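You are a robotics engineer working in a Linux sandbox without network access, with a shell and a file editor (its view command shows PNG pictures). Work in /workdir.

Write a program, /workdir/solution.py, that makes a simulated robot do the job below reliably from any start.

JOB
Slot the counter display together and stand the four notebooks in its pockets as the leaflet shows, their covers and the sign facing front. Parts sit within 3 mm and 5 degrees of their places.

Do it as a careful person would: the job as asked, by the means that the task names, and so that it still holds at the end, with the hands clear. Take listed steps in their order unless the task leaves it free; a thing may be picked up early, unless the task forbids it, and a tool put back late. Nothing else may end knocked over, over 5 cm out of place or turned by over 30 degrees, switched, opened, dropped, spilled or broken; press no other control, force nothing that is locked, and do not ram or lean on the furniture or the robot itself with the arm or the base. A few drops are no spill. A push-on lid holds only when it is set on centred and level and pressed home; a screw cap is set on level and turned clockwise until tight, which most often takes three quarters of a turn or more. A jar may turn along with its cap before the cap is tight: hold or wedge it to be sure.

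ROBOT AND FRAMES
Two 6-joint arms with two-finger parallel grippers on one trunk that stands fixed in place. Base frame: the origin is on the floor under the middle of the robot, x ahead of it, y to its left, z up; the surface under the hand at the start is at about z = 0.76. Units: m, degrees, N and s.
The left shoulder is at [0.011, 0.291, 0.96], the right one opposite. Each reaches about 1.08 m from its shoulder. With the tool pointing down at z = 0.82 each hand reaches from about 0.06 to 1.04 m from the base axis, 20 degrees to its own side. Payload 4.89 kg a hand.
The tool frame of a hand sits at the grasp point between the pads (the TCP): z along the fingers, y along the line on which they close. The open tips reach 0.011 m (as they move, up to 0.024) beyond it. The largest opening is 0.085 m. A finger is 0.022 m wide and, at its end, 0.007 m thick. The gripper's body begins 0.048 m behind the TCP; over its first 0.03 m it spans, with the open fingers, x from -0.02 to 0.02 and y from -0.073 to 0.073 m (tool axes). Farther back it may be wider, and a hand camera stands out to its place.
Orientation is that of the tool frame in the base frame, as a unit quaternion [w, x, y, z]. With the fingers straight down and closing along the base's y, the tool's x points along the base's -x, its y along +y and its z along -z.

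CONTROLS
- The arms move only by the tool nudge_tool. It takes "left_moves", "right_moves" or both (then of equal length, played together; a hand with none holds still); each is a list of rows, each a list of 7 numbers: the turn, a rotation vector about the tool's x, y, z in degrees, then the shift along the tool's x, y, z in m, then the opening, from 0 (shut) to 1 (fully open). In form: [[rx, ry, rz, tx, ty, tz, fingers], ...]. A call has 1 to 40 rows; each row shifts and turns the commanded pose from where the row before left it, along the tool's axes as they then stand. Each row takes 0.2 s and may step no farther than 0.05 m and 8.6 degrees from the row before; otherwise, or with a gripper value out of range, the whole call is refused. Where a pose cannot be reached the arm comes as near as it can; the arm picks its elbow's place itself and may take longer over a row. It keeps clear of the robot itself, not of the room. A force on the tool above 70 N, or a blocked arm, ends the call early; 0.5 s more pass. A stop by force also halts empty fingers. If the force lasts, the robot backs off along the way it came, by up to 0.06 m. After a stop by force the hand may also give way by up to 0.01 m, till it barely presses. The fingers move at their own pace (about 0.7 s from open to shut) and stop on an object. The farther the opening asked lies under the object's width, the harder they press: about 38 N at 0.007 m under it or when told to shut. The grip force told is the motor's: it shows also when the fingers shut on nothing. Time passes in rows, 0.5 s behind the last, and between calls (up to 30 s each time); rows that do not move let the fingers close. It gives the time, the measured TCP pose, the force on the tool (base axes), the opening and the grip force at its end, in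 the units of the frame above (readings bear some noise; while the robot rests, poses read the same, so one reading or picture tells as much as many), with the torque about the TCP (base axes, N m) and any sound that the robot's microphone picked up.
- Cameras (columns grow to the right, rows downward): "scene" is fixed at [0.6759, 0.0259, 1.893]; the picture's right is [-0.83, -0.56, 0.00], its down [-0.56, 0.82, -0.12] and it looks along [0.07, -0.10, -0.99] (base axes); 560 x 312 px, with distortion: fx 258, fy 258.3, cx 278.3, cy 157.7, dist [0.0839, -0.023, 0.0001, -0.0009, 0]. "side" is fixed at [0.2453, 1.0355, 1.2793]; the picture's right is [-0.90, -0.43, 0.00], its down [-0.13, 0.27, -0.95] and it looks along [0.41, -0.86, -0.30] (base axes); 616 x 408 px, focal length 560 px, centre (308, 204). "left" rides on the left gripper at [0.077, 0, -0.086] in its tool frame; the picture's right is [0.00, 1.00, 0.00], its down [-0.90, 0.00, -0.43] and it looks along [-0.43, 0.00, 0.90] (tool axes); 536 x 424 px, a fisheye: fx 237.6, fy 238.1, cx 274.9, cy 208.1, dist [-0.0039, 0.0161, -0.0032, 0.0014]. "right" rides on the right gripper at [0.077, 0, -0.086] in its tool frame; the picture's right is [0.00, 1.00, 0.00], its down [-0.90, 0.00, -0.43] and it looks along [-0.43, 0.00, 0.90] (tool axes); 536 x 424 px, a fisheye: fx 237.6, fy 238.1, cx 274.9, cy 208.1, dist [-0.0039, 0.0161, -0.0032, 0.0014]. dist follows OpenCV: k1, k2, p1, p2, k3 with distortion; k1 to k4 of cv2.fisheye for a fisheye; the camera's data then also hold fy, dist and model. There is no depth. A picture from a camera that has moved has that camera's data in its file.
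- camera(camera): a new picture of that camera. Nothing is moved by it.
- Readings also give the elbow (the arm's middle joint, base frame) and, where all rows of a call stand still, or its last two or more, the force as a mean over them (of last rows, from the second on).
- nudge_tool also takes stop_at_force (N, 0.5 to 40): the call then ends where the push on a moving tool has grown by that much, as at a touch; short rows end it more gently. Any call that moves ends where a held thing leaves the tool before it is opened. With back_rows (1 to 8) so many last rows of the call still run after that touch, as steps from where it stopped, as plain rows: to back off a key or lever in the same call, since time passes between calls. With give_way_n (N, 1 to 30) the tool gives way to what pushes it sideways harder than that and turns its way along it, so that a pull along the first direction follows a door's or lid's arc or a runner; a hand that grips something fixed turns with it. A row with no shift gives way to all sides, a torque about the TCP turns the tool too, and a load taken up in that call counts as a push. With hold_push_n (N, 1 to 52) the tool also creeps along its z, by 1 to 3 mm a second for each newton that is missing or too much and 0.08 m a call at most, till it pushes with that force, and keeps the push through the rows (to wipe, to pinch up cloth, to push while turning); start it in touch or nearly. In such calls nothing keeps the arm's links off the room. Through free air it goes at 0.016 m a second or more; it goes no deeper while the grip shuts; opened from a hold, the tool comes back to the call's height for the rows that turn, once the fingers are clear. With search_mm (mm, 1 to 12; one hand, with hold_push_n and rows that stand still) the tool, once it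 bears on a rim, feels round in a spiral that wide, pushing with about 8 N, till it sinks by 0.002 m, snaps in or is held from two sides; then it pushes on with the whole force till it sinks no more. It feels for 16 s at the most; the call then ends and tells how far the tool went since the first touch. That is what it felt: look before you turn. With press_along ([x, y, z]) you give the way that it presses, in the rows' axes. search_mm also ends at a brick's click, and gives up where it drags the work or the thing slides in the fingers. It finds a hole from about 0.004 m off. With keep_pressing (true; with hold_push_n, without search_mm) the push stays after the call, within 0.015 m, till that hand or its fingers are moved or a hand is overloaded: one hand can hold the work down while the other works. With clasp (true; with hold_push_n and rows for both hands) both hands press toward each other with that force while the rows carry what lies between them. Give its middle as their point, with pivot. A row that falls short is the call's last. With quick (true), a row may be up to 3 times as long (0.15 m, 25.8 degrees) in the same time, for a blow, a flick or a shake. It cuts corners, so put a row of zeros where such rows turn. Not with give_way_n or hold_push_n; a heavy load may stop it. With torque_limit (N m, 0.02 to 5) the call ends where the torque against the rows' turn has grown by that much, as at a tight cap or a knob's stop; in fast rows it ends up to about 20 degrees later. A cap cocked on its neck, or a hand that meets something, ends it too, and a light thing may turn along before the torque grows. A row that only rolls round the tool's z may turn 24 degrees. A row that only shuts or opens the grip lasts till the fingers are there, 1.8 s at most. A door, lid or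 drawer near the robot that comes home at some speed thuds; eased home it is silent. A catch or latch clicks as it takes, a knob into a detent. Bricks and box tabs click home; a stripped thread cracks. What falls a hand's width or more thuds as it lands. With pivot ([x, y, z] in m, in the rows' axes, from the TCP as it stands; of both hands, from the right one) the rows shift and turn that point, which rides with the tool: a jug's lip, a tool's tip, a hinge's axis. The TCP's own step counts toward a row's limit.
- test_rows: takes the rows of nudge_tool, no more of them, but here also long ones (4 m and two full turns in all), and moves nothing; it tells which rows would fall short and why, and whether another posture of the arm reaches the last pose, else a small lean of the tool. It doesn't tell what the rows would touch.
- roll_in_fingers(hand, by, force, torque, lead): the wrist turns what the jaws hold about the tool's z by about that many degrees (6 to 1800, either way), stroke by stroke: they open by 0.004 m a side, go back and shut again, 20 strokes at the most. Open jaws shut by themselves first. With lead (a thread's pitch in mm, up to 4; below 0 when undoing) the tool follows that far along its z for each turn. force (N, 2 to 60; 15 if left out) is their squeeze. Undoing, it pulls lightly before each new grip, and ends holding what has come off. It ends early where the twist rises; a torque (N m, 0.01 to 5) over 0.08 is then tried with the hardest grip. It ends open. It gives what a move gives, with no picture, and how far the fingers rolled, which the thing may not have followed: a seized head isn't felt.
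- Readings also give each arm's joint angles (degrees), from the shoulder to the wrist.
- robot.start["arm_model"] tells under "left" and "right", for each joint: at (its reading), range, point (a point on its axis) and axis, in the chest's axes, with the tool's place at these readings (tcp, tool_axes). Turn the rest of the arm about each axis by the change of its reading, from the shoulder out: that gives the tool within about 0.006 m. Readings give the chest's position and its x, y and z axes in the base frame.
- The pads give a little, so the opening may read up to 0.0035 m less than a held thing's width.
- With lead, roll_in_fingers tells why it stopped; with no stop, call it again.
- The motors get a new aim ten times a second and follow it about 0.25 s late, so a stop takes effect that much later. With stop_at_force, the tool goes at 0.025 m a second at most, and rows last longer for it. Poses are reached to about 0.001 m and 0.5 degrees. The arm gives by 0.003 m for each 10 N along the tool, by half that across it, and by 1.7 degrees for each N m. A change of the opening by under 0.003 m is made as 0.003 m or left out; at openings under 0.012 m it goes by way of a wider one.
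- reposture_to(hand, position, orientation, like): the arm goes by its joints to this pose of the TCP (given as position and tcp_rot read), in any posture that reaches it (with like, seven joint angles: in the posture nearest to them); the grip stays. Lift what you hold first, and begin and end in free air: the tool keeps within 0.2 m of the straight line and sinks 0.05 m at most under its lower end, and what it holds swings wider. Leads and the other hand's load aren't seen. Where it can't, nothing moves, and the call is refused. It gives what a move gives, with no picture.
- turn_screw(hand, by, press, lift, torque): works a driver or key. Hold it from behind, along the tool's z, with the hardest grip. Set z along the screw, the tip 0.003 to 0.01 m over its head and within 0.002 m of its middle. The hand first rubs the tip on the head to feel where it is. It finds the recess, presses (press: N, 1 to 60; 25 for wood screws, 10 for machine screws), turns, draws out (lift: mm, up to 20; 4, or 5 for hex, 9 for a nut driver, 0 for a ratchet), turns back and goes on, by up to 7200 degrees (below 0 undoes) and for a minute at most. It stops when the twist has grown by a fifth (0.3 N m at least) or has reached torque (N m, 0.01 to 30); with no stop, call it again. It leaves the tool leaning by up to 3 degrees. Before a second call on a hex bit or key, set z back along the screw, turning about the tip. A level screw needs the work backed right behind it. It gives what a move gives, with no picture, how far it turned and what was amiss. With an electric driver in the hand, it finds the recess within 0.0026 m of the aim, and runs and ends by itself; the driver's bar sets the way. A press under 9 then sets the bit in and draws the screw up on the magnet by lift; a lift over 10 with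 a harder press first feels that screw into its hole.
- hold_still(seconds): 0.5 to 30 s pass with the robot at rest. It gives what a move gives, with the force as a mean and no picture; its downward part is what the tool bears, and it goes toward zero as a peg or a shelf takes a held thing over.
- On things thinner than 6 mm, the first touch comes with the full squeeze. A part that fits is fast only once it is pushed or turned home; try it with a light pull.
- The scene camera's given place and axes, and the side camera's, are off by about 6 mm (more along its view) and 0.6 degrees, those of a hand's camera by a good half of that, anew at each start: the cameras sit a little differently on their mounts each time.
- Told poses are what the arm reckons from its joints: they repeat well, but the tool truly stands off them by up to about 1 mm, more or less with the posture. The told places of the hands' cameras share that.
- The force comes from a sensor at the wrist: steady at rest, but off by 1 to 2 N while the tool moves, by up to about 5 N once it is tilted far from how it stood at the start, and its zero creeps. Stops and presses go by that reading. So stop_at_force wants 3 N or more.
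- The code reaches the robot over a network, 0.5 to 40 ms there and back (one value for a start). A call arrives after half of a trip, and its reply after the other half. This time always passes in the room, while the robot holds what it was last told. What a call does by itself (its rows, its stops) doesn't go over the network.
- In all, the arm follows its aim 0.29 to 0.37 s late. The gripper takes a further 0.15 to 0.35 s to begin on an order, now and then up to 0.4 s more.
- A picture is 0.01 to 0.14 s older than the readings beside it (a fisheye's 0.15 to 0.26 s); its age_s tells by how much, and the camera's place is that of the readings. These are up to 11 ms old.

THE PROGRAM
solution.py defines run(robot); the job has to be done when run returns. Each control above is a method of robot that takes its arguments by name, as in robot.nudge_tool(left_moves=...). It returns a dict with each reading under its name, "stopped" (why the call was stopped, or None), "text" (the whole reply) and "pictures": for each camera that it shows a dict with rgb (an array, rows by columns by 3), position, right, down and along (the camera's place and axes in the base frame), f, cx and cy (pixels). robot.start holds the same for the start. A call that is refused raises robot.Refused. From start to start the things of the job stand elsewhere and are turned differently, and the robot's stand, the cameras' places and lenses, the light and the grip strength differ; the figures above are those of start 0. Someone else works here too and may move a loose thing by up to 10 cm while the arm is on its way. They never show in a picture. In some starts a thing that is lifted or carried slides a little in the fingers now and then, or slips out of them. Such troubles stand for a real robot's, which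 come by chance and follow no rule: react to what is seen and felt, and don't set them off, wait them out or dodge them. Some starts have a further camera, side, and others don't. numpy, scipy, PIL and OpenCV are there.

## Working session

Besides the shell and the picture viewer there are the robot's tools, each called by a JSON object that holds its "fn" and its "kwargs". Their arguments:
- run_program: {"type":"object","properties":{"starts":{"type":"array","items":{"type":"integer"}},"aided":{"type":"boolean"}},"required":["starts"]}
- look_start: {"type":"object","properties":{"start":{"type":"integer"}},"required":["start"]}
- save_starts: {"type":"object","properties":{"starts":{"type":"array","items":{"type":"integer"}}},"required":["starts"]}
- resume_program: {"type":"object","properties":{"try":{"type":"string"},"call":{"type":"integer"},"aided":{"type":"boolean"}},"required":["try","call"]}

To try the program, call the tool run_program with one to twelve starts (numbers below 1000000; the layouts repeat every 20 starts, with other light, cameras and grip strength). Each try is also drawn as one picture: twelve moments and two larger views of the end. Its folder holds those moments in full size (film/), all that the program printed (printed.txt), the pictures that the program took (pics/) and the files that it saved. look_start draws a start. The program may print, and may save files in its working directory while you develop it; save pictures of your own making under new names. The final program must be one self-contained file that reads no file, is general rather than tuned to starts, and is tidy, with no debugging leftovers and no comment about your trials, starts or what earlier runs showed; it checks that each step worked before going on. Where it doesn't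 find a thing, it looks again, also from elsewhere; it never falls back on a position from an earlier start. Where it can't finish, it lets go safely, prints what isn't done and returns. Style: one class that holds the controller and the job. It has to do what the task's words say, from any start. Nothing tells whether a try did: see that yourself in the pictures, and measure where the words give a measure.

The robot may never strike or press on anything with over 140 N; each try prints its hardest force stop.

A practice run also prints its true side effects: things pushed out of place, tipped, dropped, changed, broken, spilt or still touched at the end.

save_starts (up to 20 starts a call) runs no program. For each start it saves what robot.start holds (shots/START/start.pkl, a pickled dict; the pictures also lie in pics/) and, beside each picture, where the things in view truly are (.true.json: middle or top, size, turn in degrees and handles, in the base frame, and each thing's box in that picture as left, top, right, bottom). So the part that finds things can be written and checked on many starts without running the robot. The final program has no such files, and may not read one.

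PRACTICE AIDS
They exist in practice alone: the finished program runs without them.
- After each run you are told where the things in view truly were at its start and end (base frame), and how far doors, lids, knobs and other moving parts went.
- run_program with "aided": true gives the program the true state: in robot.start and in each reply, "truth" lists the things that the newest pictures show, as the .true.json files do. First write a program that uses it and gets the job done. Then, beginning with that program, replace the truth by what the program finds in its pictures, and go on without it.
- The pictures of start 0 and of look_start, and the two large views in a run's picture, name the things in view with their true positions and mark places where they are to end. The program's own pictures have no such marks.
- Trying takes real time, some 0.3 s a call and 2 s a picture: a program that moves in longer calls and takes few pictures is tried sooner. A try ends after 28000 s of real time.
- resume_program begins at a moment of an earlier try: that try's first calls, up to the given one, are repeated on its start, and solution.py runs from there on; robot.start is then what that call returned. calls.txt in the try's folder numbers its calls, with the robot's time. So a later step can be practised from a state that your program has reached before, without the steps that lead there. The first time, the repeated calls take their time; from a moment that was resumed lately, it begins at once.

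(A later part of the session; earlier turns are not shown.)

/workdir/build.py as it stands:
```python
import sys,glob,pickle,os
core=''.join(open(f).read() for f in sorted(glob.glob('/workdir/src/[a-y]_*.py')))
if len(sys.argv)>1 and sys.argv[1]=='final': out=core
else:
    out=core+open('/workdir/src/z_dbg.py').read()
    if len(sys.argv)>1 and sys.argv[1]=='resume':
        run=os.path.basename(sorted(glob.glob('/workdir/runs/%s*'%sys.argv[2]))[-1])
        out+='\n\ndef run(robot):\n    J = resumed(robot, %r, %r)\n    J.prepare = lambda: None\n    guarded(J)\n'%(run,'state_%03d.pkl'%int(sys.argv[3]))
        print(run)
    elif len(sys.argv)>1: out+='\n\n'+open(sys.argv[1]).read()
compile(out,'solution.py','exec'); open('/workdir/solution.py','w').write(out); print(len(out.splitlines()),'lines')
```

```bash
cd /workdir && python3 build.py final && awk 'length>120' solution.py | wc -l && python3 -m pyflakes solution.py 2>&1 | head; diff runs/090_start216/solution.py solution.py
```

```text
2518 lines
0
python3.13: No module named pyflakes
680a681,688
> def visible(view, points, bodies):
>     """Which points show in a view."""
>     eye = eye_of(view)
>     seen = in_picture(view.lens, project(view.lens, carry(inverse(eye), points)))
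>     seen[seen] = ~hidden(eye[:3, 3], points[seen], bodies, view.balls)
>     return seen
> 
> 
772a781,790
> def wood_around(views, body, bodies):
>     """The share of the table close round a body that looks like wood."""
>     side = np.linspace(-1, 1, 9)
>     ring = np.r_[lattice(side, (-1, 1), [0]), lattice((-1, 1), side, [0])]
>     ring = carry(body.pose, ring * (body.shape.high + 0.02))
>     tints = np.concatenate([look_up(view, view.tints, view.names.index("wood"), ring, STILL)[0]
>                             [visible(view, ring, bodies)] for view in views])
>     return tints.sum() / max(1, len(tints))
> 
> 
897,898c915
<         seen = in_picture(view.lens, project(view.lens, carry(inverse(eye), points)))
<         seen[seen] = ~hidden(eye[:3, 3], points[seen], bodies, view.balls)
---
>         seen = visible(view, points, bodies)
986,987c1003
<         seen = in_picture(view.lens, project(view.lens, carry(inverse(eye), points)))
<         seen &= ~hidden(eye[:3, 3], points, bodies, view.balls)
---
>         seen = visible(view, points, bodies)
1333c1349,1355
<         """Search the table for the base or a rack with its parts; give how well it matches."""
---
>         """Search the table for the base or a rack with its parts; give how well it matches.
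> 
>         Wooden furniture looks much like a rack, but a rack stands out from what is round it."""
>         def rated(score):
>             blend = wood_around(views, body, self.bodies) if hasattr(body, "seats") else 0
>             return Record(score=score, merit=score - blend, pose=body.pose)
> 
1336a1359
>         reach, count, yaws = (0.35, 10, around(28, 4)) if body is self.leaflet else (0.2, 3, around(60, 12))
1338c1361
<             spots = spots[np.linalg.norm(spots - near[:2], axis=1) < 0.2]
---
>             spots = spots[np.linalg.norm(spots - near[:2], axis=1) < reach]
1352d1374
<         count, yaws = (10, around(28, 4)) if body is self.leaflet else (3, around(60, 12))
1359c1381
<                 trials.append((search(views, body, self.bodies, steps, coarse=True), body.pose))
---
>                 trials.append(rated(search(views, body, self.bodies, steps, coarse=True)))
1361,1362c1383,1384
<         for _, pose in sorted(trials, key=lambda trial: -trial[0])[:5]:
<             relocate(body, pose, self.bodies)
---
>         for trial in sorted(trials, key=lambda trial: -trial.merit)[:5]:
>             relocate(body, trial.pose, self.bodies)
1364,1367c1386,1389
<             results.append((self.shuffle(views, body, 0.004, 3), body.pose))
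<         score, pose = max(results, key=lambda result: result[0])
<         relocate(body, pose, self.bodies)
<         return score
---
>             results.append(rated(self.shuffle(views, body, 0.004, 3)))
>         best = max(results, key=lambda result: result.merit)
>         relocate(body, best.pose, self.bodies)
>         return best.score
1396,1397c1418,1421
<     def locate(self, views, body):
<         """Bring the place of the base or a rack up to date; tell whether the views show it."""
---
>     def locate(self, views, body, least=GOOD_MATCH):
>         """Bring the place of the base or a rack up to date; tell whether the views show it.
> 
>         A wholly new place has to be borne out by the edges."""
1407c1431,1432
<             if self.match(views, members) > GOOD_MATCH:
---
>             borne_out = effort < 2 or max(member.support for member in members) > FAIR_MATCH
>             if borne_out and self.match(views, members) > least:
1653,1654c1678,1681
<         """Bring a hand before the part, following the part if it has been moved; give the plan."""
<         for _ in range(5):
---
>         """Bring a hand before the part, following the part if it has been moved; give the plan.
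> 
>         Parts tint each other in the close look, so less is asked of it each time."""
>         for least in np.linspace(GOOD_MATCH, FAIR_MATCH, 5):
1668c1695
<             if self.locate([self.look(hand)], part.on) and apart(planned, part.pose)[0] < 5 * MM:
---
>             if self.locate([self.look(hand)], part.on, least) and apart(planned, part.pose)[0] < 5 * MM:
```

{"fn": "run_program", "kwargs": {"starts": [216,219,220,221,222,223,224,225]}}

```text
start 216: the program ran to its end; ended at 1396 s after 489 calls; force stops 0; side effects: none; picture: runs/092_start216/film.png
truly, at the start (base frame, m): plywood cheek middle [0.871, -0.111, 0.816], turned -67.0 degrees; plywood cheek middle [0.887, -0.148, 0.816], turned -67.0 degrees; plywood cheek middle [0.903, -0.185, 0.816], turned -67.0 degrees; low cross panel middle [0.75, 0.339, 0.795], turned -81.0 degrees; medium cross panel middle [0.8, 0.347, 0.808], turned -81.0 degrees; tall cross panel middle [0.849, 0.355, 0.82], turned -81.0 degrees; display sign middle [0.895, 0.363, 0.881], turned -81.0 degrees; green display notebook middle [0.781, -0.327, 0.841], turned -83.0 degrees; purple display notebook middle [0.831, -0.321, 0.841], turned -83.0 degrees; red display notebook middle [0.88, -0.315, 0.841], turned -83.0 degrees; orange display notebook middle [0.93, -0.309, 0.841], turned -83.0 degrees; panel holder middle [0.824, 0.351, 0.775], turned -81.0 degrees; display base middle [0.85, 0.07, 0.785], turned -90.0 degrees
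truly, at the end (base frame, m): plywood cheek middle [0.851, 0.173, 0.812], turned -90.0 degrees; plywood cheek middle [0.85, 0.07, 0.812], turned -90.0 degrees; plywood cheek middle [0.85, -0.032, 0.812], turned -90.0 degrees; low cross panel middle [0.818, 0.071, 0.808], turned -90.0 degrees; medium cross panel middle [0.834, 0.071, 0.82], turned -90.0 degrees; tall cross panel middle [0.85, 0.071, 0.833], turned -90.0 degrees; display sign middle [0.88, 0.071, 0.893], turned -90.0 degrees; green display notebook middle [0.826, 0.019, 0.853], turned -90.0 degrees; purple display notebook middle [0.842, 0.019, 0.883], turned -90.0 degrees; red display notebook middle [0.826, 0.123, 0.853], turned -90.0 degrees; orange display notebook middle [0.842, 0.123, 0.883], turned -90.0 degrees
The display is complete.

start 219: the program ran to its end; ended at 1283 s after 464 calls; force stops 0; side effects: none; picture: runs/092_start219/film.png
truly, at the start (base frame, m): plywood cheek middle [0.738, -0.207, 0.816], turned -97.0 degrees; plywood cheek middle [0.733, -0.247, 0.816], turned -97.0 degrees; plywood cheek middle [0.728, -0.286, 0.816], turned -97.0 degrees; low cross panel middle [0.615, 0.262, 0.795], turned -91.0 degrees; medium cross panel middle [0.665, 0.262, 0.808], turned -91.0 degrees; tall cross panel middle [0.715, 0.261, 0.82], turned -91.0 degrees; display sign middle [0.762, 0.26, 0.881], turned -91.0 degrees; green display notebook middle [0.709, -0.431, 0.841], turned -82.0 degrees; purple display notebook middle [0.759, -0.424, 0.841], turned -82.0 degrees; red display notebook middle [0.808, -0.417, 0.841], turned -82.0 degrees; orange display notebook middle [0.858, -0.409, 0.841], turned -82.0 degrees; notebook holder middle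 [0.783, -0.42, 0.781], turned -82.0 degrees; cheek holder middle [0.733, -0.247, 0.773], turned -97.0 degrees; panel holder middle [0.69, 0.261, 0.775], turned -91.0 degrees
truly, at the end (base frame, m): plywood cheek middle [0.801, 0.076, 0.812], turned -90.0 degrees; plywood cheek middle [0.801, -0.027, 0.812], turned -90.0 degrees; plywood cheek middle [0.8, -0.13, 0.812], turned -90.0 degrees; low cross panel middle [0.769, -0.026, 0.808], turned -90.0 degrees; medium cross panel middle [0.785, -0.026, 0.82], turned -90.0 degrees; tall cross panel middle [0.801, -0.027, 0.833], turned -90.0 degrees; display sign middle [0.831, -0.027, 0.893], turned -90.0 degrees; green display notebook middle [0.776, -0.077, 0.853], turned -90.0 degrees; purple display notebook middle [0.792, -0.077, 0.883], turned -91.0 degrees; red display notebook middle [0.776, 0.025, 0.853], turned -91.0 degrees; orange display notebook middle [0.793, 0.026, 0.883], turned -91.0 degrees; panel holder middle [0.69, 0.261, 0.775], turned -91.0 degrees
The display is complete.

start 220: the program ran to its end; ended at 1343 s after 455 calls; force stops 0; side effects: none; picture: runs/092_start220/film.png
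truly, at the start (base frame, m): plywood cheek middle [0.843, -0.259, 0.816], turned -106.0 degrees; plywood cheek middle [0.832, -0.298, 0.816], turned -106.0 degrees; plywood cheek middle [0.82, -0.336, 0.816], turned -106.0 degrees; low cross panel middle [0.751, 0.201, 0.795], turned -62.0 degrees; medium cross panel middle [0.795, 0.224, 0.808], turned -62.0 degrees; tall cross panel middle [0.839, 0.247, 0.82], turned -62.0 degrees; display sign middle [0.881, 0.269, 0.881], turned -62.0 degrees; green display notebook middle [0.722, -0.474, 0.841], turned -103.0 degrees; purple display notebook middle [0.77, -0.485, 0.841], turned -103.0 degrees; red display notebook middle [0.819, -0.496, 0.841], turned -103.0 degrees; orange display notebook middle [0.868, -0.507, 0.841], turned -103.0 degrees; notebook holder middle [0.795, -0.49, 0.781], turned -103.0 degrees; cheek holder middle [0.832, -0.298, 0.773], turned -106.0 degrees; panel holder middle [0.817, 0.235, 0.775], turned -62.0 degrees
truly, at the end (base frame, m): plywood cheek middle [0.85, 0.022, 0.812], turned -90.0 degrees; plywood cheek middle [0.85, -0.081, 0.812], turned -90.0 degrees; plywood cheek middle [0.85, -0.184, 0.812], turned -90.0 degrees; low cross panel middle [0.818, -0.08, 0.808], turned -90.0 degrees; medium cross panel middle [0.834, -0.08, 0.82], turned -90.0 degrees; tall cross panel middle [0.85, -0.081, 0.833], turned -90.0 degrees; display sign middle [0.88, -0.081, 0.893], turned -90.0 degrees; green display notebook middle [0.826, -0.132, 0.853], turned -90.0 degrees; purple display notebook middle [0.841, -0.132, 0.883], turned -90.0 degrees; red display notebook middle [0.827, -0.028, 0.853], turned -90.0 degrees; orange display notebook middle [0.842, -0.029, 0.883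], turned -90.0 degrees
the purple notebook left the fingers; trying again
The display is complete.

start 221: the program ran to its end; ended at 1230 s after 447 calls; force stops 0; side effects: none; picture: runs/092_start221/film.png
truly, at the start (base frame, m): plywood cheek middle [0.716, -0.226, 0.816], turned -122.0 degrees; plywood cheek middle [0.695, -0.261, 0.816], turned -122.0 degrees; plywood cheek middle [0.674, -0.295, 0.816], turned -122.0 degrees; low cross panel middle [0.63, 0.297, 0.795], turned -91.0 degrees; medium cross panel middle [0.68, 0.296, 0.808], turned -91.0 degrees; tall cross panel middle [0.73, 0.295, 0.82], turned -91.0 degrees; display sign middle [0.777, 0.294, 0.881], turned -91.0 degrees; green display notebook middle [0.739, -0.404, 0.841], turned -107.0 degrees; purple display notebook middle [0.787, -0.419, 0.841], turned -107.0 degrees; red display notebook middle [0.834, -0.434, 0.841], turned -107.0 degrees; orange display notebook middle [0.882, -0.449, 0.841], turned -107.0 degrees; notebook holder middle [0.811, -0.426, 0.781], turned -107.0 degrees; cheek holder middle [0.695, -0.261, 0.773], turned -122.0 degrees
truly, at the end (base frame, m): plywood cheek middle [0.75, 0.07, 0.812], turned -90.0 degrees; plywood cheek middle [0.75, -0.033, 0.812], turned -90.0 degrees; plywood cheek middle [0.75, -0.136, 0.812], turned -90.0 degrees; low cross panel middle [0.718, -0.033, 0.808], turned -90.0 degrees; medium cross panel middle [0.734, -0.033, 0.82], turned -90.0 degrees; tall cross panel middle [0.75, -0.033, 0.833], turned -90.0 degrees; display sign middle [0.78, -0.033, 0.893], turned -90.0 degrees; green display notebook middle [0.726, -0.085, 0.853], turned -90.0 degrees; purple display notebook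 middle [0.743, -0.085, 0.883], turned -90.0 degrees; red display notebook middle [0.726, 0.018, 0.853], turned -90.0 degrees; orange display notebook middle [0.742, 0.018, 0.883], turned -90.0 degrees; panel holder middle [0.705, 0.295, 0.775], turned -91.0 degrees; cheek holder middle [0.695, -0.261, 0.773], turned -121.0 degrees
The display is complete.

start 222: the program ran to its end; ended at 1241 s after 459 calls; force stops 0; side effects: none; picture: runs/092_start222/film.png
truly, at the start (base frame, m): plywood cheek middle [0.782, -0.276, 0.816], turned -127.0 degrees; plywood cheek middle [0.758, -0.308, 0.816], turned -127.0 degrees; plywood cheek middle [0.734, -0.34, 0.816], turned -127.0 degrees; low cross panel middle [0.717, 0.218, 0.795], turned -83.0 degrees; medium cross panel middle [0.767, 0.224, 0.808], turned -83.0 degrees; tall cross panel middle [0.816, 0.229, 0.82], turned -83.0 degrees; display sign middle [0.863, 0.235, 0.881], turned -83.0 degrees; green display notebook middle [0.662, -0.452, 0.841], turned -98.0 degrees; purple display notebook middle [0.712, -0.459, 0.841], turned -98.0 degrees; red display notebook middle [0.761, -0.466, 0.841], turned -98.0 degrees; orange display notebook middle [0.811, -0.472, 0.841], turned -98.0 degrees; notebook holder middle [0.737, -0.462, 0.781], turned -98.0 degrees; cheek holder middle [0.758, -0.308, 0.773], turned -127.0 degrees; panel holder middle [0.792, 0.227, 0.775], turned -83.0 degrees; display base middle [0.8, -0.08, 0.785], turned -90.0 degrees
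truly, at the end (base frame, m): plywood cheek middle [0.801, 0.022, 0.812], turned -90.0 degrees; plywood cheek middle [0.8, -0.08, 0.812], turned -90.0 degrees; plywood cheek middle [0.8, -0.183, 0.812], turned -90.0 degrees; low cross panel middle [0.768, -0.08, 0.808], turned -90.0 degrees; medium cross panel middle [0.784, -0.08, 0.82], turned -90.0 degrees; tall cross panel middle [0.801, -0.08, 0.833], turned -90.0 degrees; display sign middle [0.831, -0.08, 0.893], turned -90.0 degrees; green display notebook middle [0.777, -0.132, 0.853], turned -90.0 degrees; purple display notebook middle [0.792, -0.132, 0.883], turned -90.0 degrees; red display notebook middle [0.776, -0.029, 0.853], turned -90.0 degrees; orange display notebook middle [0.792, -0.029, 0.883], turned -90.0 degrees
The display is complete.

start 223: the program ran to its end; ended at 1292 s after 497 calls; force stops 0; side effects: none; picture: runs/092_start223/film.png
truly, at the start (base frame, m): plywood cheek middle [0.754, -0.147, 0.816], turned -91.0 degrees; plywood cheek middle [0.753, -0.187, 0.816], turned -91.0 degrees; plywood cheek middle [0.753, -0.227, 0.816], turned -91.0 degrees; low cross panel middle [0.574, 0.33, 0.795], turned -95.0 degrees; medium cross panel middle [0.624, 0.326, 0.808], turned -95.0 degrees; tall cross panel middle [0.674, 0.321, 0.82], turned -95.0 degrees; display sign middle [0.721, 0.316, 0.881], turned -95.0 degrees; green display notebook middle [0.773, -0.376, 0.841], turned -74.0 degrees; purple display notebook middle [0.821, -0.362, 0.841], turned -74.0 degrees; red display notebook middle [0.869, -0.348, 0.841], turned -74.0 degrees; orange display notebook middle [0.917, -0.334, 0.841], turned -74.0 degrees; cheek holder middle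 [0.753, -0.187, 0.773], turned -91.0 degrees; panel holder middle [0.649, 0.323, 0.775], turned -95.0 degrees; notebook holder middle [0.845, -0.355, 0.781], turned -74.0 degrees; display base middle [0.75, 0.02, 0.785], turned -90.0 degrees
truly, at the end (base frame, m): plywood cheek middle [0.75, 0.122, 0.812], turned -90.0 degrees; plywood cheek middle [0.75, 0.019, 0.812], turned -90.0 degrees; plywood cheek middle [0.75, -0.084, 0.812], turned -90.0 degrees; low cross panel middle [0.718, 0.02, 0.808], turned -90.0 degrees; medium cross panel middle [0.734, 0.019, 0.82], turned -90.0 degrees; tall cross panel middle [0.75, 0.019, 0.833], turned -90.0 degrees; display sign middle [0.78, 0.019, 0.893], turned -90.0 degrees; green display notebook middle [0.725, -0.031, 0.853], turned -90.0 degrees; purple display notebook middle [0.741, -0.032, 0.883], turned -90.0 degrees; red display notebook middle [0.727, 0.072, 0.853], turned -90.0 degrees; orange display notebook middle [0.742, 0.071, 0.883], turned -90.0 degrees; panel holder middle [0.65, 0.323, 0.775], turned -95.0 degrees
The display is complete.

start 224: the program ran to its end; ended at 1322 s after 480 calls; force stops 0; side effects: none; picture: runs/092_start224/film.png
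truly, at the start (base frame, m): plywood cheek middle [0.695, -0.102, 0.816], turned -101.0 degrees; plywood cheek middle [0.688, -0.141, 0.816], turned -101.0 degrees; plywood cheek middle [0.68, -0.181, 0.816], turned -101.0 degrees; low cross panel middle [0.624, 0.401, 0.795], turned -108.0 degrees; medium cross panel middle [0.672, 0.385, 0.808], turned -108.0 degrees; tall cross panel middle [0.719, 0.37, 0.82], turned -108.0 degrees; display sign middle [0.764, 0.356, 0.881], turned -108.0 degrees; green display notebook middle [0.815, -0.297, 0.841], turned -114.0 degrees; purple display notebook middle [0.861, -0.317, 0.841], turned -114.0 degrees; red display notebook middle [0.906, -0.338, 0.841], turned -114.0 degrees; orange display notebook middle [0.952, -0.359, 0.841], turned -114.0 degrees; panel holder middle [0.696, 0.378, 0.775], turned -108.0 degrees; cheek holder middle [0.688, -0.141, 0.773], turned -101.0 degrees; display base middle [0.8, 0.07, 0.785], turned -90.0 degrees
truly, at the end (base frame, m): plywood cheek middle [0.8, 0.173, 0.812], turned -90.0 degrees; plywood cheek middle [0.8, 0.071, 0.812], turned -90.0 degrees; plywood cheek middle [0.8, -0.032, 0.812], turned -90.0 degrees; low cross panel middle [0.768, 0.071, 0.808], turned -90.0 degrees; medium cross panel middle [0.784, 0.071, 0.82], turned -90.0 degrees; tall cross panel middle [0.8, 0.071, 0.833], turned -90.0 degrees; display sign middle [0.83, 0.071, 0.893], turned -90.0 degrees; green display notebook middle [0.776, 0.02, 0.853], turned -90.0 degrees; purple display notebook middle [0.792, 0.02, 0.883], turned -91.0 degrees; red display notebook middle [0.776, 0.122, 0.853], turned -90.0 degrees; orange display notebook middle [0.791, 0.122, 0.883], turned -90.0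 degrees; panel holder middle [0.696, 0.378, 0.775], turned -108.0 degrees
The display is complete.

start 225: the program ran to its end; ended at 1339 s after 487 calls; force stops 0; side effects: none; picture: runs/092_start225/film.png
truly, at the start (base frame, m): plywood cheek middle [0.662, -0.181, 0.816], turned -82.0 degrees; plywood cheek middle [0.668, -0.22, 0.816], turned -82.0 degrees; plywood cheek middle [0.673, -0.26, 0.816], turned -82.0 degrees; low cross panel middle [0.729, 0.254, 0.795], turned -55.0 degrees; medium cross panel middle [0.77, 0.282, 0.808], turned -55.0 degrees; tall cross panel middle [0.812, 0.311, 0.82], turned -55.0 degrees; display sign middle [0.85, 0.337, 0.881], turned -55.0 degrees; green display notebook middle [0.837, -0.427, 0.841], turned -72.0 degrees; purple display notebook middle [0.885, -0.412, 0.841], turned -72.0 degrees; red display notebook middle [0.932, -0.397, 0.841], turned -72.0 degrees; orange display notebook middle [0.98, -0.381, 0.841], turned -72.0 degrees; cheek holder middle [0.668, -0.22, 0.773], turned -82.0 degrees; panel holder middle [0.791, 0.296, 0.775], turned -55.0 degrees; notebook holder middle [0.908, -0.404, 0.781], turned -72.0 degrees
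truly, at the end (base frame, m): plywood cheek middle [0.801, 0.073, 0.812], turned -90.0 degrees; plywood cheek middle [0.801, -0.03, 0.812], turned -90.0 degrees; plywood cheek middle [0.8, -0.133, 0.812], turned -90.0 degrees; low cross panel middle [0.768, -0.029, 0.808], turned -90.0 degrees; medium cross panel middle [0.784, -0.03, 0.82], turned -90.0 degrees; tall cross panel middle [0.801, -0.03, 0.833], turned -90.0 degrees; display sign middle [0.83, -0.03, 0.893], turned -90.0 degrees; green display notebook middle [0.777, -0.082, 0.853], turned -90.0 degrees; purple display notebook middle [0.792, -0.081, 0.883], turned -90.0 degrees; red display notebook middle [0.777, 0.022, 0.853], turned -90.0 degrees; orange display notebook middle [0.792, 0.022, 0.883], turned -90.0 degrees; cheek holder middle [0.668, -0.223, 0.773], turned -82.0 degrees
The display is complete.
```

{"fn": "run_program", "kwargs": {"starts": [226,227,228,229,230,231,232,233]}}

```text
start 226: the program ran to its end; ended at 1296 s after 497 calls; force stops 0; side effects: none; picture: runs/093_start226/film.png
truly, at the start (base frame, m): plywood cheek middle [0.643, -0.174, 0.816], turned -92.0 degrees; plywood cheek middle [0.642, -0.214, 0.816], turned -92.0 degrees; plywood cheek middle [0.641, -0.254, 0.816], turned -92.0 degrees; low cross panel middle [0.665, 0.323, 0.795], turned -85.0 degrees; medium cross panel middle [0.715, 0.327, 0.808], turned -85.0 degrees; tall cross panel middle [0.764, 0.332, 0.82], turned -85.0 degrees; display sign middle [0.811, 0.336, 0.881], turned -85.0 degrees; green display notebook middle [0.718, -0.391, 0.841], turned -88.0 degrees; purple display notebook middle [0.768, -0.389, 0.841], turned -88.0 degrees; red display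 notebook middle [0.818, -0.388, 0.841], turned -88.0 degrees; orange display notebook middle [0.868, -0.386, 0.841], turned -88.0 degrees; cheek holder middle [0.642, -0.214, 0.773], turned -92.0 degrees; notebook holder middle [0.793, -0.388, 0.781], turned -88.0 degrees; panel holder middle [0.739, 0.329, 0.775], turned -85.0 degrees; display base middle [0.75, 0.02, 0.785], turned -90.0 degrees
truly, at the end (base frame, m): plywood cheek middle [0.75, 0.122, 0.812], turned -90.0 degrees; plywood cheek middle [0.75, 0.019, 0.812], turned -90.0 degrees; plywood cheek middle [0.75, -0.084, 0.812], turned -90.0 degrees; low cross panel middle [0.718, 0.02, 0.808], turned -90.0 degrees; medium cross panel middle [0.734, 0.019, 0.82], turned -90.0 degrees; tall cross panel middle [0.751, 0.019, 0.833], turned -90.0 degrees; display sign middle [0.78, 0.019, 0.893], turned -90.0 degrees; green display notebook middle [0.727, -0.032, 0.853], turned -90.0 degrees; purple display notebook middle [0.742, -0.032, 0.883], turned -90.0 degrees; red display notebook middle [0.727, 0.071, 0.853], turned -90.0 degrees; orange display notebook middle [0.743, 0.072, 0.883], turned -90.0 degrees; cheek holder middle [0.642, -0.213, 0.773], turned -92.0 degrees
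The display is complete.

start 227: the program ran to its end; ended at 1286 s after 483 calls; force stops 0; side effects: none; picture: runs/093_start227/film.png
truly, at the start (base frame, m): plywood cheek middle [0.721, -0.057, 0.816], turned -75.0 degrees; plywood cheek middle [0.732, -0.095, 0.816], turned -75.0 degrees; plywood cheek middle [0.743, -0.134, 0.816], turned -75.0 degrees; low cross panel middle [0.531, 0.427, 0.795], turned -88.0 degrees; medium cross panel middle [0.581, 0.429, 0.808], turned -88.0 degrees; tall cross panel middle [0.631, 0.431, 0.82], turned -88.0 degrees; display sign middle [0.678, 0.432, 0.881], turned -88.0 degrees; green display notebook middle [0.591, -0.236, 0.841], turned -100.0 degrees; purple display notebook middle [0.64, -0.245, 0.841], turned -100.0 degrees; red display notebook middle [0.69, -0.253, 0.841], turned -100.0 degrees; orange display notebook middle [0.739, -0.261, 0.841], turned -100.0 degrees; notebook holder middle [0.665, -0.249, 0.781], turned -100.0 degrees; cheek holder middle [0.732, -0.095, 0.773], turned -75.0 degrees; panel holder middle [0.606, 0.43, 0.775], turned -88.0 degrees; display base middle [0.7, 0.12, 0.785], turned -90.0 degrees; leaflet middle [0.967, 0.007, 0.893], turned -85.0 degrees
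truly, at the end (base frame, m): plywood cheek middle [0.7, 0.225, 0.812], turned -90.0 degrees; plywood cheek middle [0.7, 0.123, 0.812], turned -91.0 degrees; plywood cheek middle [0.7, 0.02, 0.812], turned -91.0 degrees; low cross panel middle [0.668, 0.123, 0.808], turned -90.0 degrees; medium cross panel middle [0.684, 0.123, 0.82], turned -90.0 degrees; tall cross panel middle [0.7, 0.123, 0.833], turned -90.0 degrees; display sign middle [0.73, 0.122, 0.893], turned -90.0 degrees; green display notebook middle [0.676, 0.072, 0.853], turned -90.0 degrees; purple display notebook middle [0.691, 0.072, 0.883], turned -90.0 degrees; red display notebook middle [0.676, 0.175, 0.853], turned -90.0 degrees; orange display notebook middle [0.692, 0.175, 0.883], turned -90.0 degrees; panel holder middle [0.606, 0.43, 0.775], turned -88.0 degrees; notebook holder middle [0.665, -0.249, 0.781], turned -100.0 degrees
The display is complete.

start 228: the program ran to its end; ended at 1412 s after 512 calls; force stops 0; side effects: none; picture: runs/093_start228/film.png
truly, at the start (base frame, m): plywood cheek middle [0.854, -0.053, 0.816], turned -92.0 degrees; plywood cheek middle [0.852, -0.093, 0.816], turned -92.0 degrees; plywood cheek middle [0.851, -0.133, 0.816], turned -92.0 degrees; low cross panel middle [0.682, 0.385, 0.795], turned -64.0 degrees; medium cross panel middle [0.727, 0.407, 0.808], turned -64.0 degrees; tall cross panel middle [0.772, 0.429, 0.82], turned -64.0 degrees; display sign middle [0.815, 0.449, 0.881], turned -64.0 degrees; green display notebook middle [0.696, -0.254, 0.841], turned -104.0 degrees; purple display notebook middle [0.745, -0.266, 0.841], turned -104.0 degrees; red display notebook middle [0.793, -0.278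, 0.841], turned -104.0 degrees; orange display notebook middle [0.842, -0.291, 0.841], turned -104.0 degrees; type tray middle [0.225, -0.788, 0.745], turned 180.0 degrees; panel holder middle [0.75, 0.418, 0.775], turned -64.0 degrees; display base middle [0.85, 0.12, 0.785], turned -90.0 degrees
truly, at the end (base frame, m): plywood cheek middle [0.85, 0.222, 0.812], turned -90.0 degrees; plywood cheek middle [0.85, 0.119, 0.812], turned -90.0 degrees; plywood cheek middle [0.85, 0.016, 0.812], turned -90.0 degrees; low cross panel middle [0.818, 0.12, 0.808], turned -90.0 degrees; medium cross panel middle [0.834, 0.12, 0.82], turned -90.0 degrees; tall cross panel middle [0.85, 0.119, 0.833], turned -90.0 degrees; display sign middle [0.88, 0.119, 0.893], turned -90.0 degrees; green display notebook middle [0.825, 0.068, 0.853], turned -90.0 degrees; purple display notebook middle [0.842, 0.068, 0.883], turned -90.0 degrees; red display notebook middle [0.826, 0.171, 0.853], turned -90.0 degrees; orange display notebook middle [0.843, 0.17, 0.883], turned -90.0 degrees
The display is complete.

start 229: the program ran to its end; ended at 1243 s after 471 calls; force stops 0; side effects: none; picture: runs/093_start229/film.png
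truly, at the start (base frame, m): plywood cheek middle [0.8, -0.2, 0.816], turned -85.0 degrees; plywood cheek middle [0.803, -0.239, 0.816], turned -85.0 degrees; plywood cheek middle [0.806, -0.279, 0.816], turned -85.0 degrees; low cross panel middle [0.657, 0.229, 0.795], turned -56.0 degrees; medium cross panel middle [0.698, 0.257, 0.808], turned -56.0 degrees; tall cross panel middle [0.739, 0.285, 0.82], turned -56.0 degrees; display sign middle [0.778, 0.312, 0.881], turned -56.0 degrees; green display notebook middle [0.749, -0.399, 0.841], turned -88.0 degrees; purple display notebook middle [0.799, -0.397, 0.841], turned -88.0 degrees; red display notebook middle [0.848, -0.395, 0.841], turned -88.0 degrees; orange display notebook middle [0.898, -0.393, 0.841], turned -88.0 degrees; notebook holder middle [0.824, -0.396, 0.781], turned -88.0 degrees; cheek holder middle [0.803, -0.239, 0.773], turned -85.0 degrees; display base middle [0.75, -0.03, 0.785], turned -90.0 degrees; panel holder middle [0.719, 0.271, 0.775], turned -56.0 degrees
truly, at the end (base frame, m): plywood cheek middle [0.75, 0.071, 0.812], turned -89.0 degrees; plywood cheek middle [0.751, -0.031, 0.812], turned -90.0 degrees; plywood cheek middle [0.751, -0.134, 0.812], turned -90.0 degrees; low cross panel middle [0.719, -0.031, 0.808], turned -90.0 degrees; medium cross panel middle [0.735, -0.031, 0.82], turned -90.0 degrees; tall cross panel middle [0.751, -0.031, 0.833], turned -90.0 degrees; display sign middle [0.781, -0.031, 0.893], turned -90.0 degrees; green display notebook middle [0.727, -0.082, 0.853], turned -90.0 degrees; purple display notebook middle [0.744, -0.082, 0.883], turned -90.0 degrees; red display notebook middle [0.727, 0.02, 0.853], turned -90.0 degrees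; orange display notebook middle [0.743, 0.02, 0.883], turned -90.0 degrees; panel holder middle [0.719, 0.271, 0.775], turned -56.0 degrees
The display is complete.

start 230: the program ran to its end; ended at 1269 s after 467 calls; force stops 0; side effects: none; picture: runs/093_start230/film.png
truly, at the start (base frame, m): plywood cheek middle [0.709, -0.16, 0.816], turned -75.0 degrees; plywood cheek middle [0.719, -0.198, 0.816], turned -75.0 degrees; plywood cheek middle [0.73, -0.237, 0.816], turned -75.0 degrees; low cross panel middle [0.703, 0.303, 0.795], turned -61.0 degrees; medium cross panel middle [0.747, 0.327, 0.808], turned -61.0 degrees; tall cross panel middle [0.79, 0.352, 0.82], turned -61.0 degrees; display sign middle [0.831, 0.375, 0.881], turned -61.0 degrees; green display notebook middle [0.695, -0.389, 0.841], turned -80.0 degrees; purple display notebook middle [0.744, -0.38, 0.841], turned -80.0 degrees; red display notebook middle [0.793, -0.372, 0.841], turned -80.0 degrees; orange display notebook middle [0.842, -0.363, 0.841], turned -80.0 degrees; cheek holder middle [0.719, -0.198, 0.773], turned -75.0 degrees; panel holder middle [0.769, 0.34, 0.775], turned -61.0 degrees; display base middle [0.8, 0.02, 0.785], turned -90.0 degrees; notebook holder middle [0.768, -0.376, 0.781], turned -80.0 degrees
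truly, at the end (base frame, m): plywood cheek middle [0.8, 0.122, 0.812], turned -90.0 degrees; plywood cheek middle [0.8, 0.019, 0.812], turned -90.0 degrees; plywood cheek middle [0.8, -0.084, 0.812], turned -90.0 degrees; low cross panel middle [0.768, 0.02, 0.808], turned -90.0 degrees; medium cross panel middle [0.785, 0.02, 0.82], turned -90.0 degrees; tall cross panel middle [0.801, 0.019, 0.833], turned -90.0 degrees; display sign middle [0.831, 0.019, 0.893], turned -90.0 degrees; green display notebook middle [0.775, -0.032, 0.853], turned -90.0 degrees; purple display notebook middle [0.793, -0.032, 0.883], turned -90.0 degrees; red display notebook middle [0.776, 0.071, 0.853], turned -90.0 degrees; orange display notebook middle [0.791, 0.071, 0.883], turned -90.0 degrees
The display is complete.

start 231: the program ran to its end; ended at 1282 s after 493 calls; force stops 0; side effects: none; picture: runs/093_start231/film.png
truly, at the start (base frame, m): plywood cheek middle [0.806, -0.231, 0.816], turned -111.0 degrees; plywood cheek middle [0.791, -0.269, 0.816], turned -111.0 degrees; plywood cheek middle [0.777, -0.306, 0.816], turned -111.0 degrees; low cross panel middle [0.55, 0.244, 0.795], turned -64.0 degrees; medium cross panel middle [0.595, 0.266, 0.808], turned -64.0 degrees; tall cross panel middle [0.64, 0.288, 0.82], turned -64.0 degrees; display sign middle [0.682, 0.309, 0.881], turned -64.0 degrees; green display notebook middle [0.745, -0.448, 0.841], turned -84.0 degrees; purple display notebook middle [0.794, -0.443, 0.841], turned -84.0 degrees; red display notebook middle [0.844, -0.437, 0.841], turned -84.0 degrees; orange display notebook middle [0.894, -0.432, 0.841], turned -84.0 degrees; panel holder middle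 [0.618, 0.277, 0.775], turned -64.0 degrees; display base middle [0.75, -0.03, 0.785], turned -90.0 degrees
truly, at the end (base frame, m): plywood cheek middle [0.75, 0.073, 0.812], turned -90.0 degrees; plywood cheek middle [0.75, -0.03, 0.812], turned -90.0 degrees; plywood cheek middle [0.749, -0.133, 0.812], turned -90.0 degrees; low cross panel middle [0.718, -0.029, 0.808], turned -90.0 degrees; medium cross panel middle [0.734, -0.029, 0.82], turned -90.0 degrees; tall cross panel middle [0.75, -0.03, 0.833], turned -90.0 degrees; display sign middle [0.78, -0.03, 0.893], turned -90.0 degrees; green display notebook middle [0.724, -0.081, 0.853], turned -90.0 degrees; purple display notebook middle [0.74, -0.08, 0.883], turned -90.0 degrees; red display notebook middle [0.726, 0.023, 0.853], turned -91.0 degrees; orange display notebook middle [0.742, 0.022, 0.883], turned -91.0 degrees; panel holder middle [0.618, 0.277, 0.775], turned -64.0 degrees
The display is complete.

start 232: the program ran to its end; ended at 1312 s after 470 calls; force stops 1, the hardest at 70 N; side effects: none; picture: runs/093_start232/film.png
truly, at the start (base frame, m): plywood cheek middle [0.757, -0.106, 0.816], turned -96.0 degrees; plywood cheek middle [0.753, -0.146, 0.816], turned -96.0 degrees; plywood cheek middle [0.749, -0.186, 0.816], turned -96.0 degrees; low cross panel middle [0.567, 0.355, 0.795], turned -96.0 degrees; medium cross panel middle [0.616, 0.35, 0.808], turned -96.0 degrees; tall cross panel middle [0.666, 0.344, 0.82], turned -96.0 degrees; display sign middle [0.713, 0.339, 0.881], turned -96.0 degrees; green display notebook middle [0.579, -0.304, 0.841], turned -85.0 degrees; purple display notebook middle [0.629, -0.3, 0.841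], turned -85.0 degrees; red display notebook middle [0.679, -0.295, 0.841], turned -85.0 degrees; orange display notebook middle [0.729, -0.291, 0.841], turned -85.0 degrees; panel holder middle [0.641, 0.347, 0.775], turned -96.0 degrees; notebook holder middle [0.654, -0.298, 0.781], turned -85.0 degrees; cheek holder middle [0.753, -0.146, 0.773], turned -96.0 degrees; display base middle [0.75, 0.07, 0.785], turned -90.0 degrees
truly, at the end (base frame, m): plywood cheek middle [0.75, 0.173, 0.812], turned -90.0 degrees; plywood cheek middle [0.75, 0.07, 0.812], turned -90.0 degrees; plywood cheek middle [0.751, -0.033, 0.812], turned -90.0 degrees; low cross panel middle [0.718, 0.07, 0.808], turned -90.0 degrees; medium cross panel middle [0.735, 0.07, 0.82], turned -90.0 degrees; tall cross panel middle [0.751, 0.07, 0.833], turned -90.0 degrees; display sign middle [0.781, 0.07, 0.893], turned -90.0 degrees; green display notebook middle [0.727, 0.019, 0.853], turned -90.0 degrees; purple display notebook middle [0.743, 0.019, 0.883], turned -90.0 degrees; red display notebook middle [0.726, 0.121, 0.853], turned -90.0 degrees; orange display notebook middle [0.742, 0.122, 0.883], turned -90.0 degrees; panel holder middle [0.642, 0.347, 0.775], turned -96.0 degrees; notebook holder middle [0.654, -0.298, 0.781], turned -85.0 degrees
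The display is complete.

start 233: the program ran to its end; ended at 1247 s after 443 calls; force stops 0; side effects: none; picture: runs/093_start233/film.png
truly, at the start (base frame, m): plywood cheek middle [0.579, -0.044, 0.816], turned -85.0 degrees; plywood cheek middle [0.583, -0.084, 0.816], turned -85.0 degrees; plywood cheek middle [0.586, -0.124, 0.816], turned -85.0 degrees; low cross panel middle [0.549, 0.423, 0.795], turned -68.0 degrees; medium cross panel middle [0.596, 0.441, 0.808], turned -68.0 degrees; tall cross panel middle [0.642, 0.46, 0.82], turned -68.0 degrees; display sign middle [0.686, 0.477, 0.881], turned -68.0 degrees; green display notebook middle [0.638, -0.274, 0.841], turned -97.0 degrees; purple display notebook middle [0.688, -0.28, 0.841], turned -97.0 degrees; red display notebook middle [0.737, -0.287, 0.841], turned -97.0 degrees; orange display notebook middle [0.787, -0.293, 0.841], turned -97.0 degrees; panel holder middle [0.619, 0.45, 0.775], turned -68.0 degrees; display base middle [0.7, 0.12, 0.785], turned -90.0 degrees; cheek holder middle [0.583, -0.084, 0.773], turned -85.0 degrees; notebook holder middle [0.712, -0.283, 0.781], turned -97.0 degrees
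truly, at the end (base frame, m): plywood cheek middle [0.699, 0.223, 0.812], turned -89.0 degrees; plywood cheek middle [0.7, 0.12, 0.812], turned -89.0 degrees; plywood cheek middle [0.701, 0.017, 0.812], turned -89.0 degrees; low cross panel middle [0.668, 0.12, 0.808], turned -89.0 degrees; medium cross panel middle [0.684, 0.12, 0.82], turned -89.0 degrees; tall cross panel middle [0.7, 0.12, 0.833], turned -89.0 degrees; display sign middle [0.73, 0.12, 0.893], turned -89.0 degrees; green display notebook middle [0.677, 0.069, 0.853], turned -89.0 degrees; purple display notebook middle [0.694, 0.068, 0.883], turned -89.0 degrees; red display notebook middle [0.675, 0.172, 0.853], turned -89.0 degrees; orange display notebook middle [0.692, 0.171, 0.883], turned -90.0 degrees; panel holder middle [0.619, 0.45, 0.775], turned -68.0 degrees; notebook holder middle [0.712, -0.283, 0.781], turned -97.0 degrees
The display is complete.
```

```bash
cd /workdir && grep -v -E "(nudge_tool|camera)$" runs/093_start232/calls.txt | head; grep -l "70 N" runs/*/log.txt runs/*/calls.txt 2>/dev/null; grep -h -E "\] +send" runs/0[4-8]*/log.txt | sed -E 's/.*gap [-0-9.]+ //; s/[-0-9.]+/N/g' | cut -c1-110 | sort | uniq -c | sort -rn | head -20; grep -h "\] press" runs/08*/log.txt | grep -o -E "F \[[^]]*\]" | tr -d 'F[]' | awk '{print int(sqrt($1*$1+$2*$2+$3*$3)/5)*5}' | sort -n | uniq -c
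```

```text
runs/060_start148/log.txt
   2862  []
     99 stopped in row N (right hand): it sank and bears again, or is held from two sides; the commanded pose is now t
     12 stopped in row N (right hand): the held thing left the tool; the commanded pose is now the measured one []
     12 stopped in row N (left hand): the held thing left the tool; the commanded pose is now the measured one []
     10 stopped in row N (left hand): it sank and bears again, or is held from two sides; the commanded pose is now th
      6 stopped in row N (right hand): the force on the tool changed by as much as was asked; the commanded pose now l
      6 stopped in row N (left hand): the force on the tool changed by as much as was asked; the commanded pose now l 
      5 stopped in row N (right hand): the force on the tool changed by as much as was asked; the commanded pose now  
      3 stopped in row N (left hand): the force on the tool changed by as much as was asked; the commanded pose now li
      2 stopped in row N (left hand): the force on the tool passed its limit at N N (the readings are from after the  
      1 stopped in row N (right hand): the force on the tool passed its limit at N N (the readings are from after the 
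      1 stopped in row N (left hand): the arm was blocked; the commanded pose is now the measured one []
      2 0
     18 5
    227 10
    430 15
    105 20
     61 25
     33 30
     24 35
      2 40
```

View /workdir/runs/093_start232/film.png

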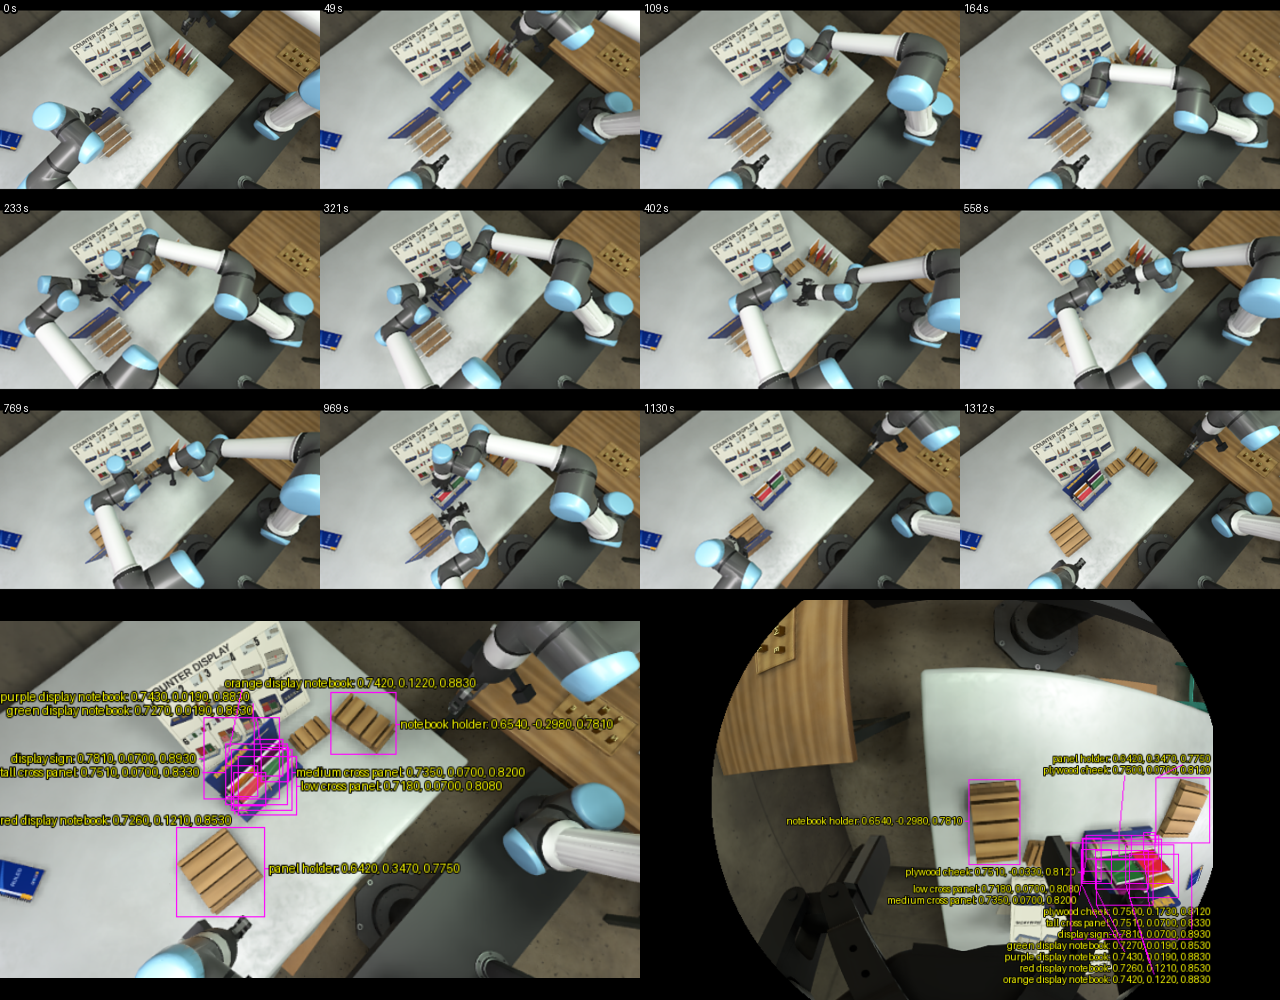

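```bash
cd /workdir && cp solution.py solution_093.py && grep -B4 -A2 -E "passed its limit|arm was blocked" runs/0[4-8]*/log.txt | sed -E 's/ +/ /g' | cut -c1-300; python3 build.py
```

```text
runs/058_start147/log.txt-[858 2909s] send left 7 {} err [ -9.26 -1.81 -13.55] [-1.07 0.57 0.88] F [-2.8 -4.7 54.5] gap 85.3 []
runs/058_start147/log.txt-[859 2912s] ### NUDGED green notebook [0.649, 0.071, 0.854] 26 -> [0.653, 0.073, 0.853] 25 ['left'] room 104 300
runs/058_start147/log.txt-[859 2912s] ### NUDGED purple notebook [0.655, 0.07, 0.887] 26 -> [0.658, 0.072, 0.885] 26 ['left'] room 95 300
runs/058_start147/log.txt-[859 2912s] ### NUDGED red notebook [0.606, 0.164, 0.854] 26 -> [0.609, 0.165, 0.853] 25 ['left'] room 105 300
runs/058_start147/log.txt:[859 2912s] send left 7 {} err [-16.37 -2.71 -11.87] [-1.55 0.45 2.19] F [-1.6 -0.8 3.9] gap 85.3 stopped in row 7 (left hand): the arm was blocked; the commanded pose is now the measured one []
runs/058_start147/log.txt:[859 2912s] !!! FAIL RuntimeError('the left hand was stopped on its way: stopped in row 7 (left hand): the arm was blocked; the commanded pose is now the measured one')
runs/058_start147/log.txt-[859 2912s] === MOVE sign to base left x 0 z 0 lean 0 flip 0 cost 0.09
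runs/058_start147/log.txt-[860 2913s] send left 15 {} err [-166.6 -205.9 97.4] [ -0.93 -30.02 1.39] F [-0.5 0.1 -0.9] gap 85.2 stopped in row 1 (left hand): the held thing left the tool; the commanded pose is now the measured one []
--
runs/058_start147/log.txt-[873 2951s] ### NUDGED red notebook [0.648, 0.184, 0.853] 6 -> [0.607, 0.164, 0.854] 25 ['left'] room 108 300
runs/058_start147/log.txt-[873 2951s] send left 21 {} err [ -6.86 -0.01 -14.59] [-1.57 0.82 0.78] F [-3.1 0.2 29.7] gap 85.3 []
runs/058_start147/log.txt-[874 2953s] send left 7 {} err [ -6.94 -0.41 -13.73] [-1.57 0.34 0.78] F [-6. 1.3 57.3] gap 85.3 []
runs/058_start147/log.txt-[875 2955s] ### NUDGED purple notebook [0.657, 0.072, 0.887] 25 -> [0.66, 0.073, 0.886] 25 ['left'] room 96 300
runs/058_start147/log.txt:[875 2955s] send left 7 {} err [-15.55 -0.91 -12.45] [-1.16 -0.16 1.86] F [-1.8 1.7 4.3] gap 85.3 stopped in row 7 (left hand): the force on the tool passed its limit at 74 N (the readings are from after the []
runs/058_start147/log.txt:[875 2955s] !!! FAIL RuntimeError('the left hand was stopped on its way: stopped in row 7 (left hand): the force on the tool passed its limit at 74 N (the readings are from after the stop); the commanded pose is now the measured one')
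runs/058_start147/log.txt-[875 2955s] === MOVE sign to base left x 0 z 0 lean 0 flip 0 cost 0.09
runs/058_start147/log.txt-[876 2956s] ### MOVED display base [0.677, 0.141, 0.797] -64.0 -> [0.68, 0.142, 0.793] -64.0
--
runs/058_start147/log.txt-[887 2990s] ### NUDGED green notebook [0.652, 0.071, 0.855] 26 -> [0.655, 0.072, 0.854] 25 ['left'] room 106 300
runs/058_start147/log.txt-[887 2990s] ### NUDGED purple notebook [0.658, 0.072, 0.888] 25 -> [0.661, 0.073, 0.886] 25 ['left'] room 97 300
runs/058_start147/log.txt-[887 2990s] ### NUDGED red notebook [0.607, 0.164, 0.854] 26 -> [0.61, 0.165, 0.853] 24 ['left'] room 105 300
runs/058_start147/log.txt-[887 2990s] send left 7 {} err [-14.99 -1.01 -12.09] [ 0.44 -2.05 1.19] F [-8.5 5.7 68.7] gap 85.3 []
runs/058_start147/log.txt:[888 2991s] send left 9 {} err [26.26 -0.71 -6.91] [ -0.85 -10.16 1.78] F [-2.2 1.8 5.3] gap 85.3 stopped in row 3 (left hand): the force on the tool passed its limit at 76 N (the readings are from after the []
runs/058_start147/log.txt:[888 2991s] !!! FAIL RuntimeError('the left hand was stopped on its way: stopped in row 3 (left hand): the force on the tool passed its limit at 76 N (the readings are from after the stop); the commanded pose is now the measured one')
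runs/058_start147/log.txt:[888 2991s] !!! LOST sign RuntimeError('the left hand was stopped on its way: stopped in row 3 (left hand): the force on the tool passed its limit at 76 N (the readings are from after the stop); the commanded pose is now the measured one')
runs/058_start147/log.txt-[889 2994s] ### NUDGED green notebook [0.655, 0.072, 0.854] 25 -> [0.692, 0.09, 0.853] 4 ['left'] room 300 300
runs/058_start147/log.txt-[889 2994s] ### NUDGED purple notebook [0.661, 0.073, 0.886] 25 -> [0.708, 0.096, 0.883] 6 ['left'] room 300 300
--
runs/060_start148/log.txt-[212 882s] !!! hunt right cheek True lead 8 at [1002.12 -91.24 760.89] normal [0. 0. 1.] up [ 1. 0.08 -0. ] sup 0.80 vs truth [-0.88 -0.24 -1.11] yaw -2.2 tilt 90 case 45
runs/060_start148/log.txt-[214 912s] take right edges F [-0.5 -0.1 -0.2] [ 0.2 0.5 -0.5]
runs/060_start148/log.txt-[218 946s] sight True right cheek [-0.25 0.58 0.67] [ 0.05 -0.37 -0.09] match 0.82 sup 0.84 vs truth [-0.19 -0.44 -0.54] yaw -2.6 tilt 90 case 46
runs/060_start148/log.txt-[221 952s] send right 11 {'stop_at_force': 3} err [-3.26 0.23 -6.03] [-0.1 -0.57 0.03] F [-0.5 1. 0.7] gap 63.2 []
runs/060_start148/log.txt:[222 953s] send right 3 {} err [-1.97 1.15 -3.97] [-0.02 -0.63 0.25] F [ 0. -1.5 4.6] gap 14.5 stopped in row 1 (right hand): the force on the tool passed its limit at 70 N (the readings are from after the []
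runs/060_start148/log.txt-[224 957s] send right 4 {} err [ 1.23 -0.32 2.2 ] [-0.19 0.24 -0.3 ] F [-0.4 0.5 0. ] gap 63.2 []
runs/060_start148/log.txt-[224 957s] missed gap 63.2
2864 lines
```

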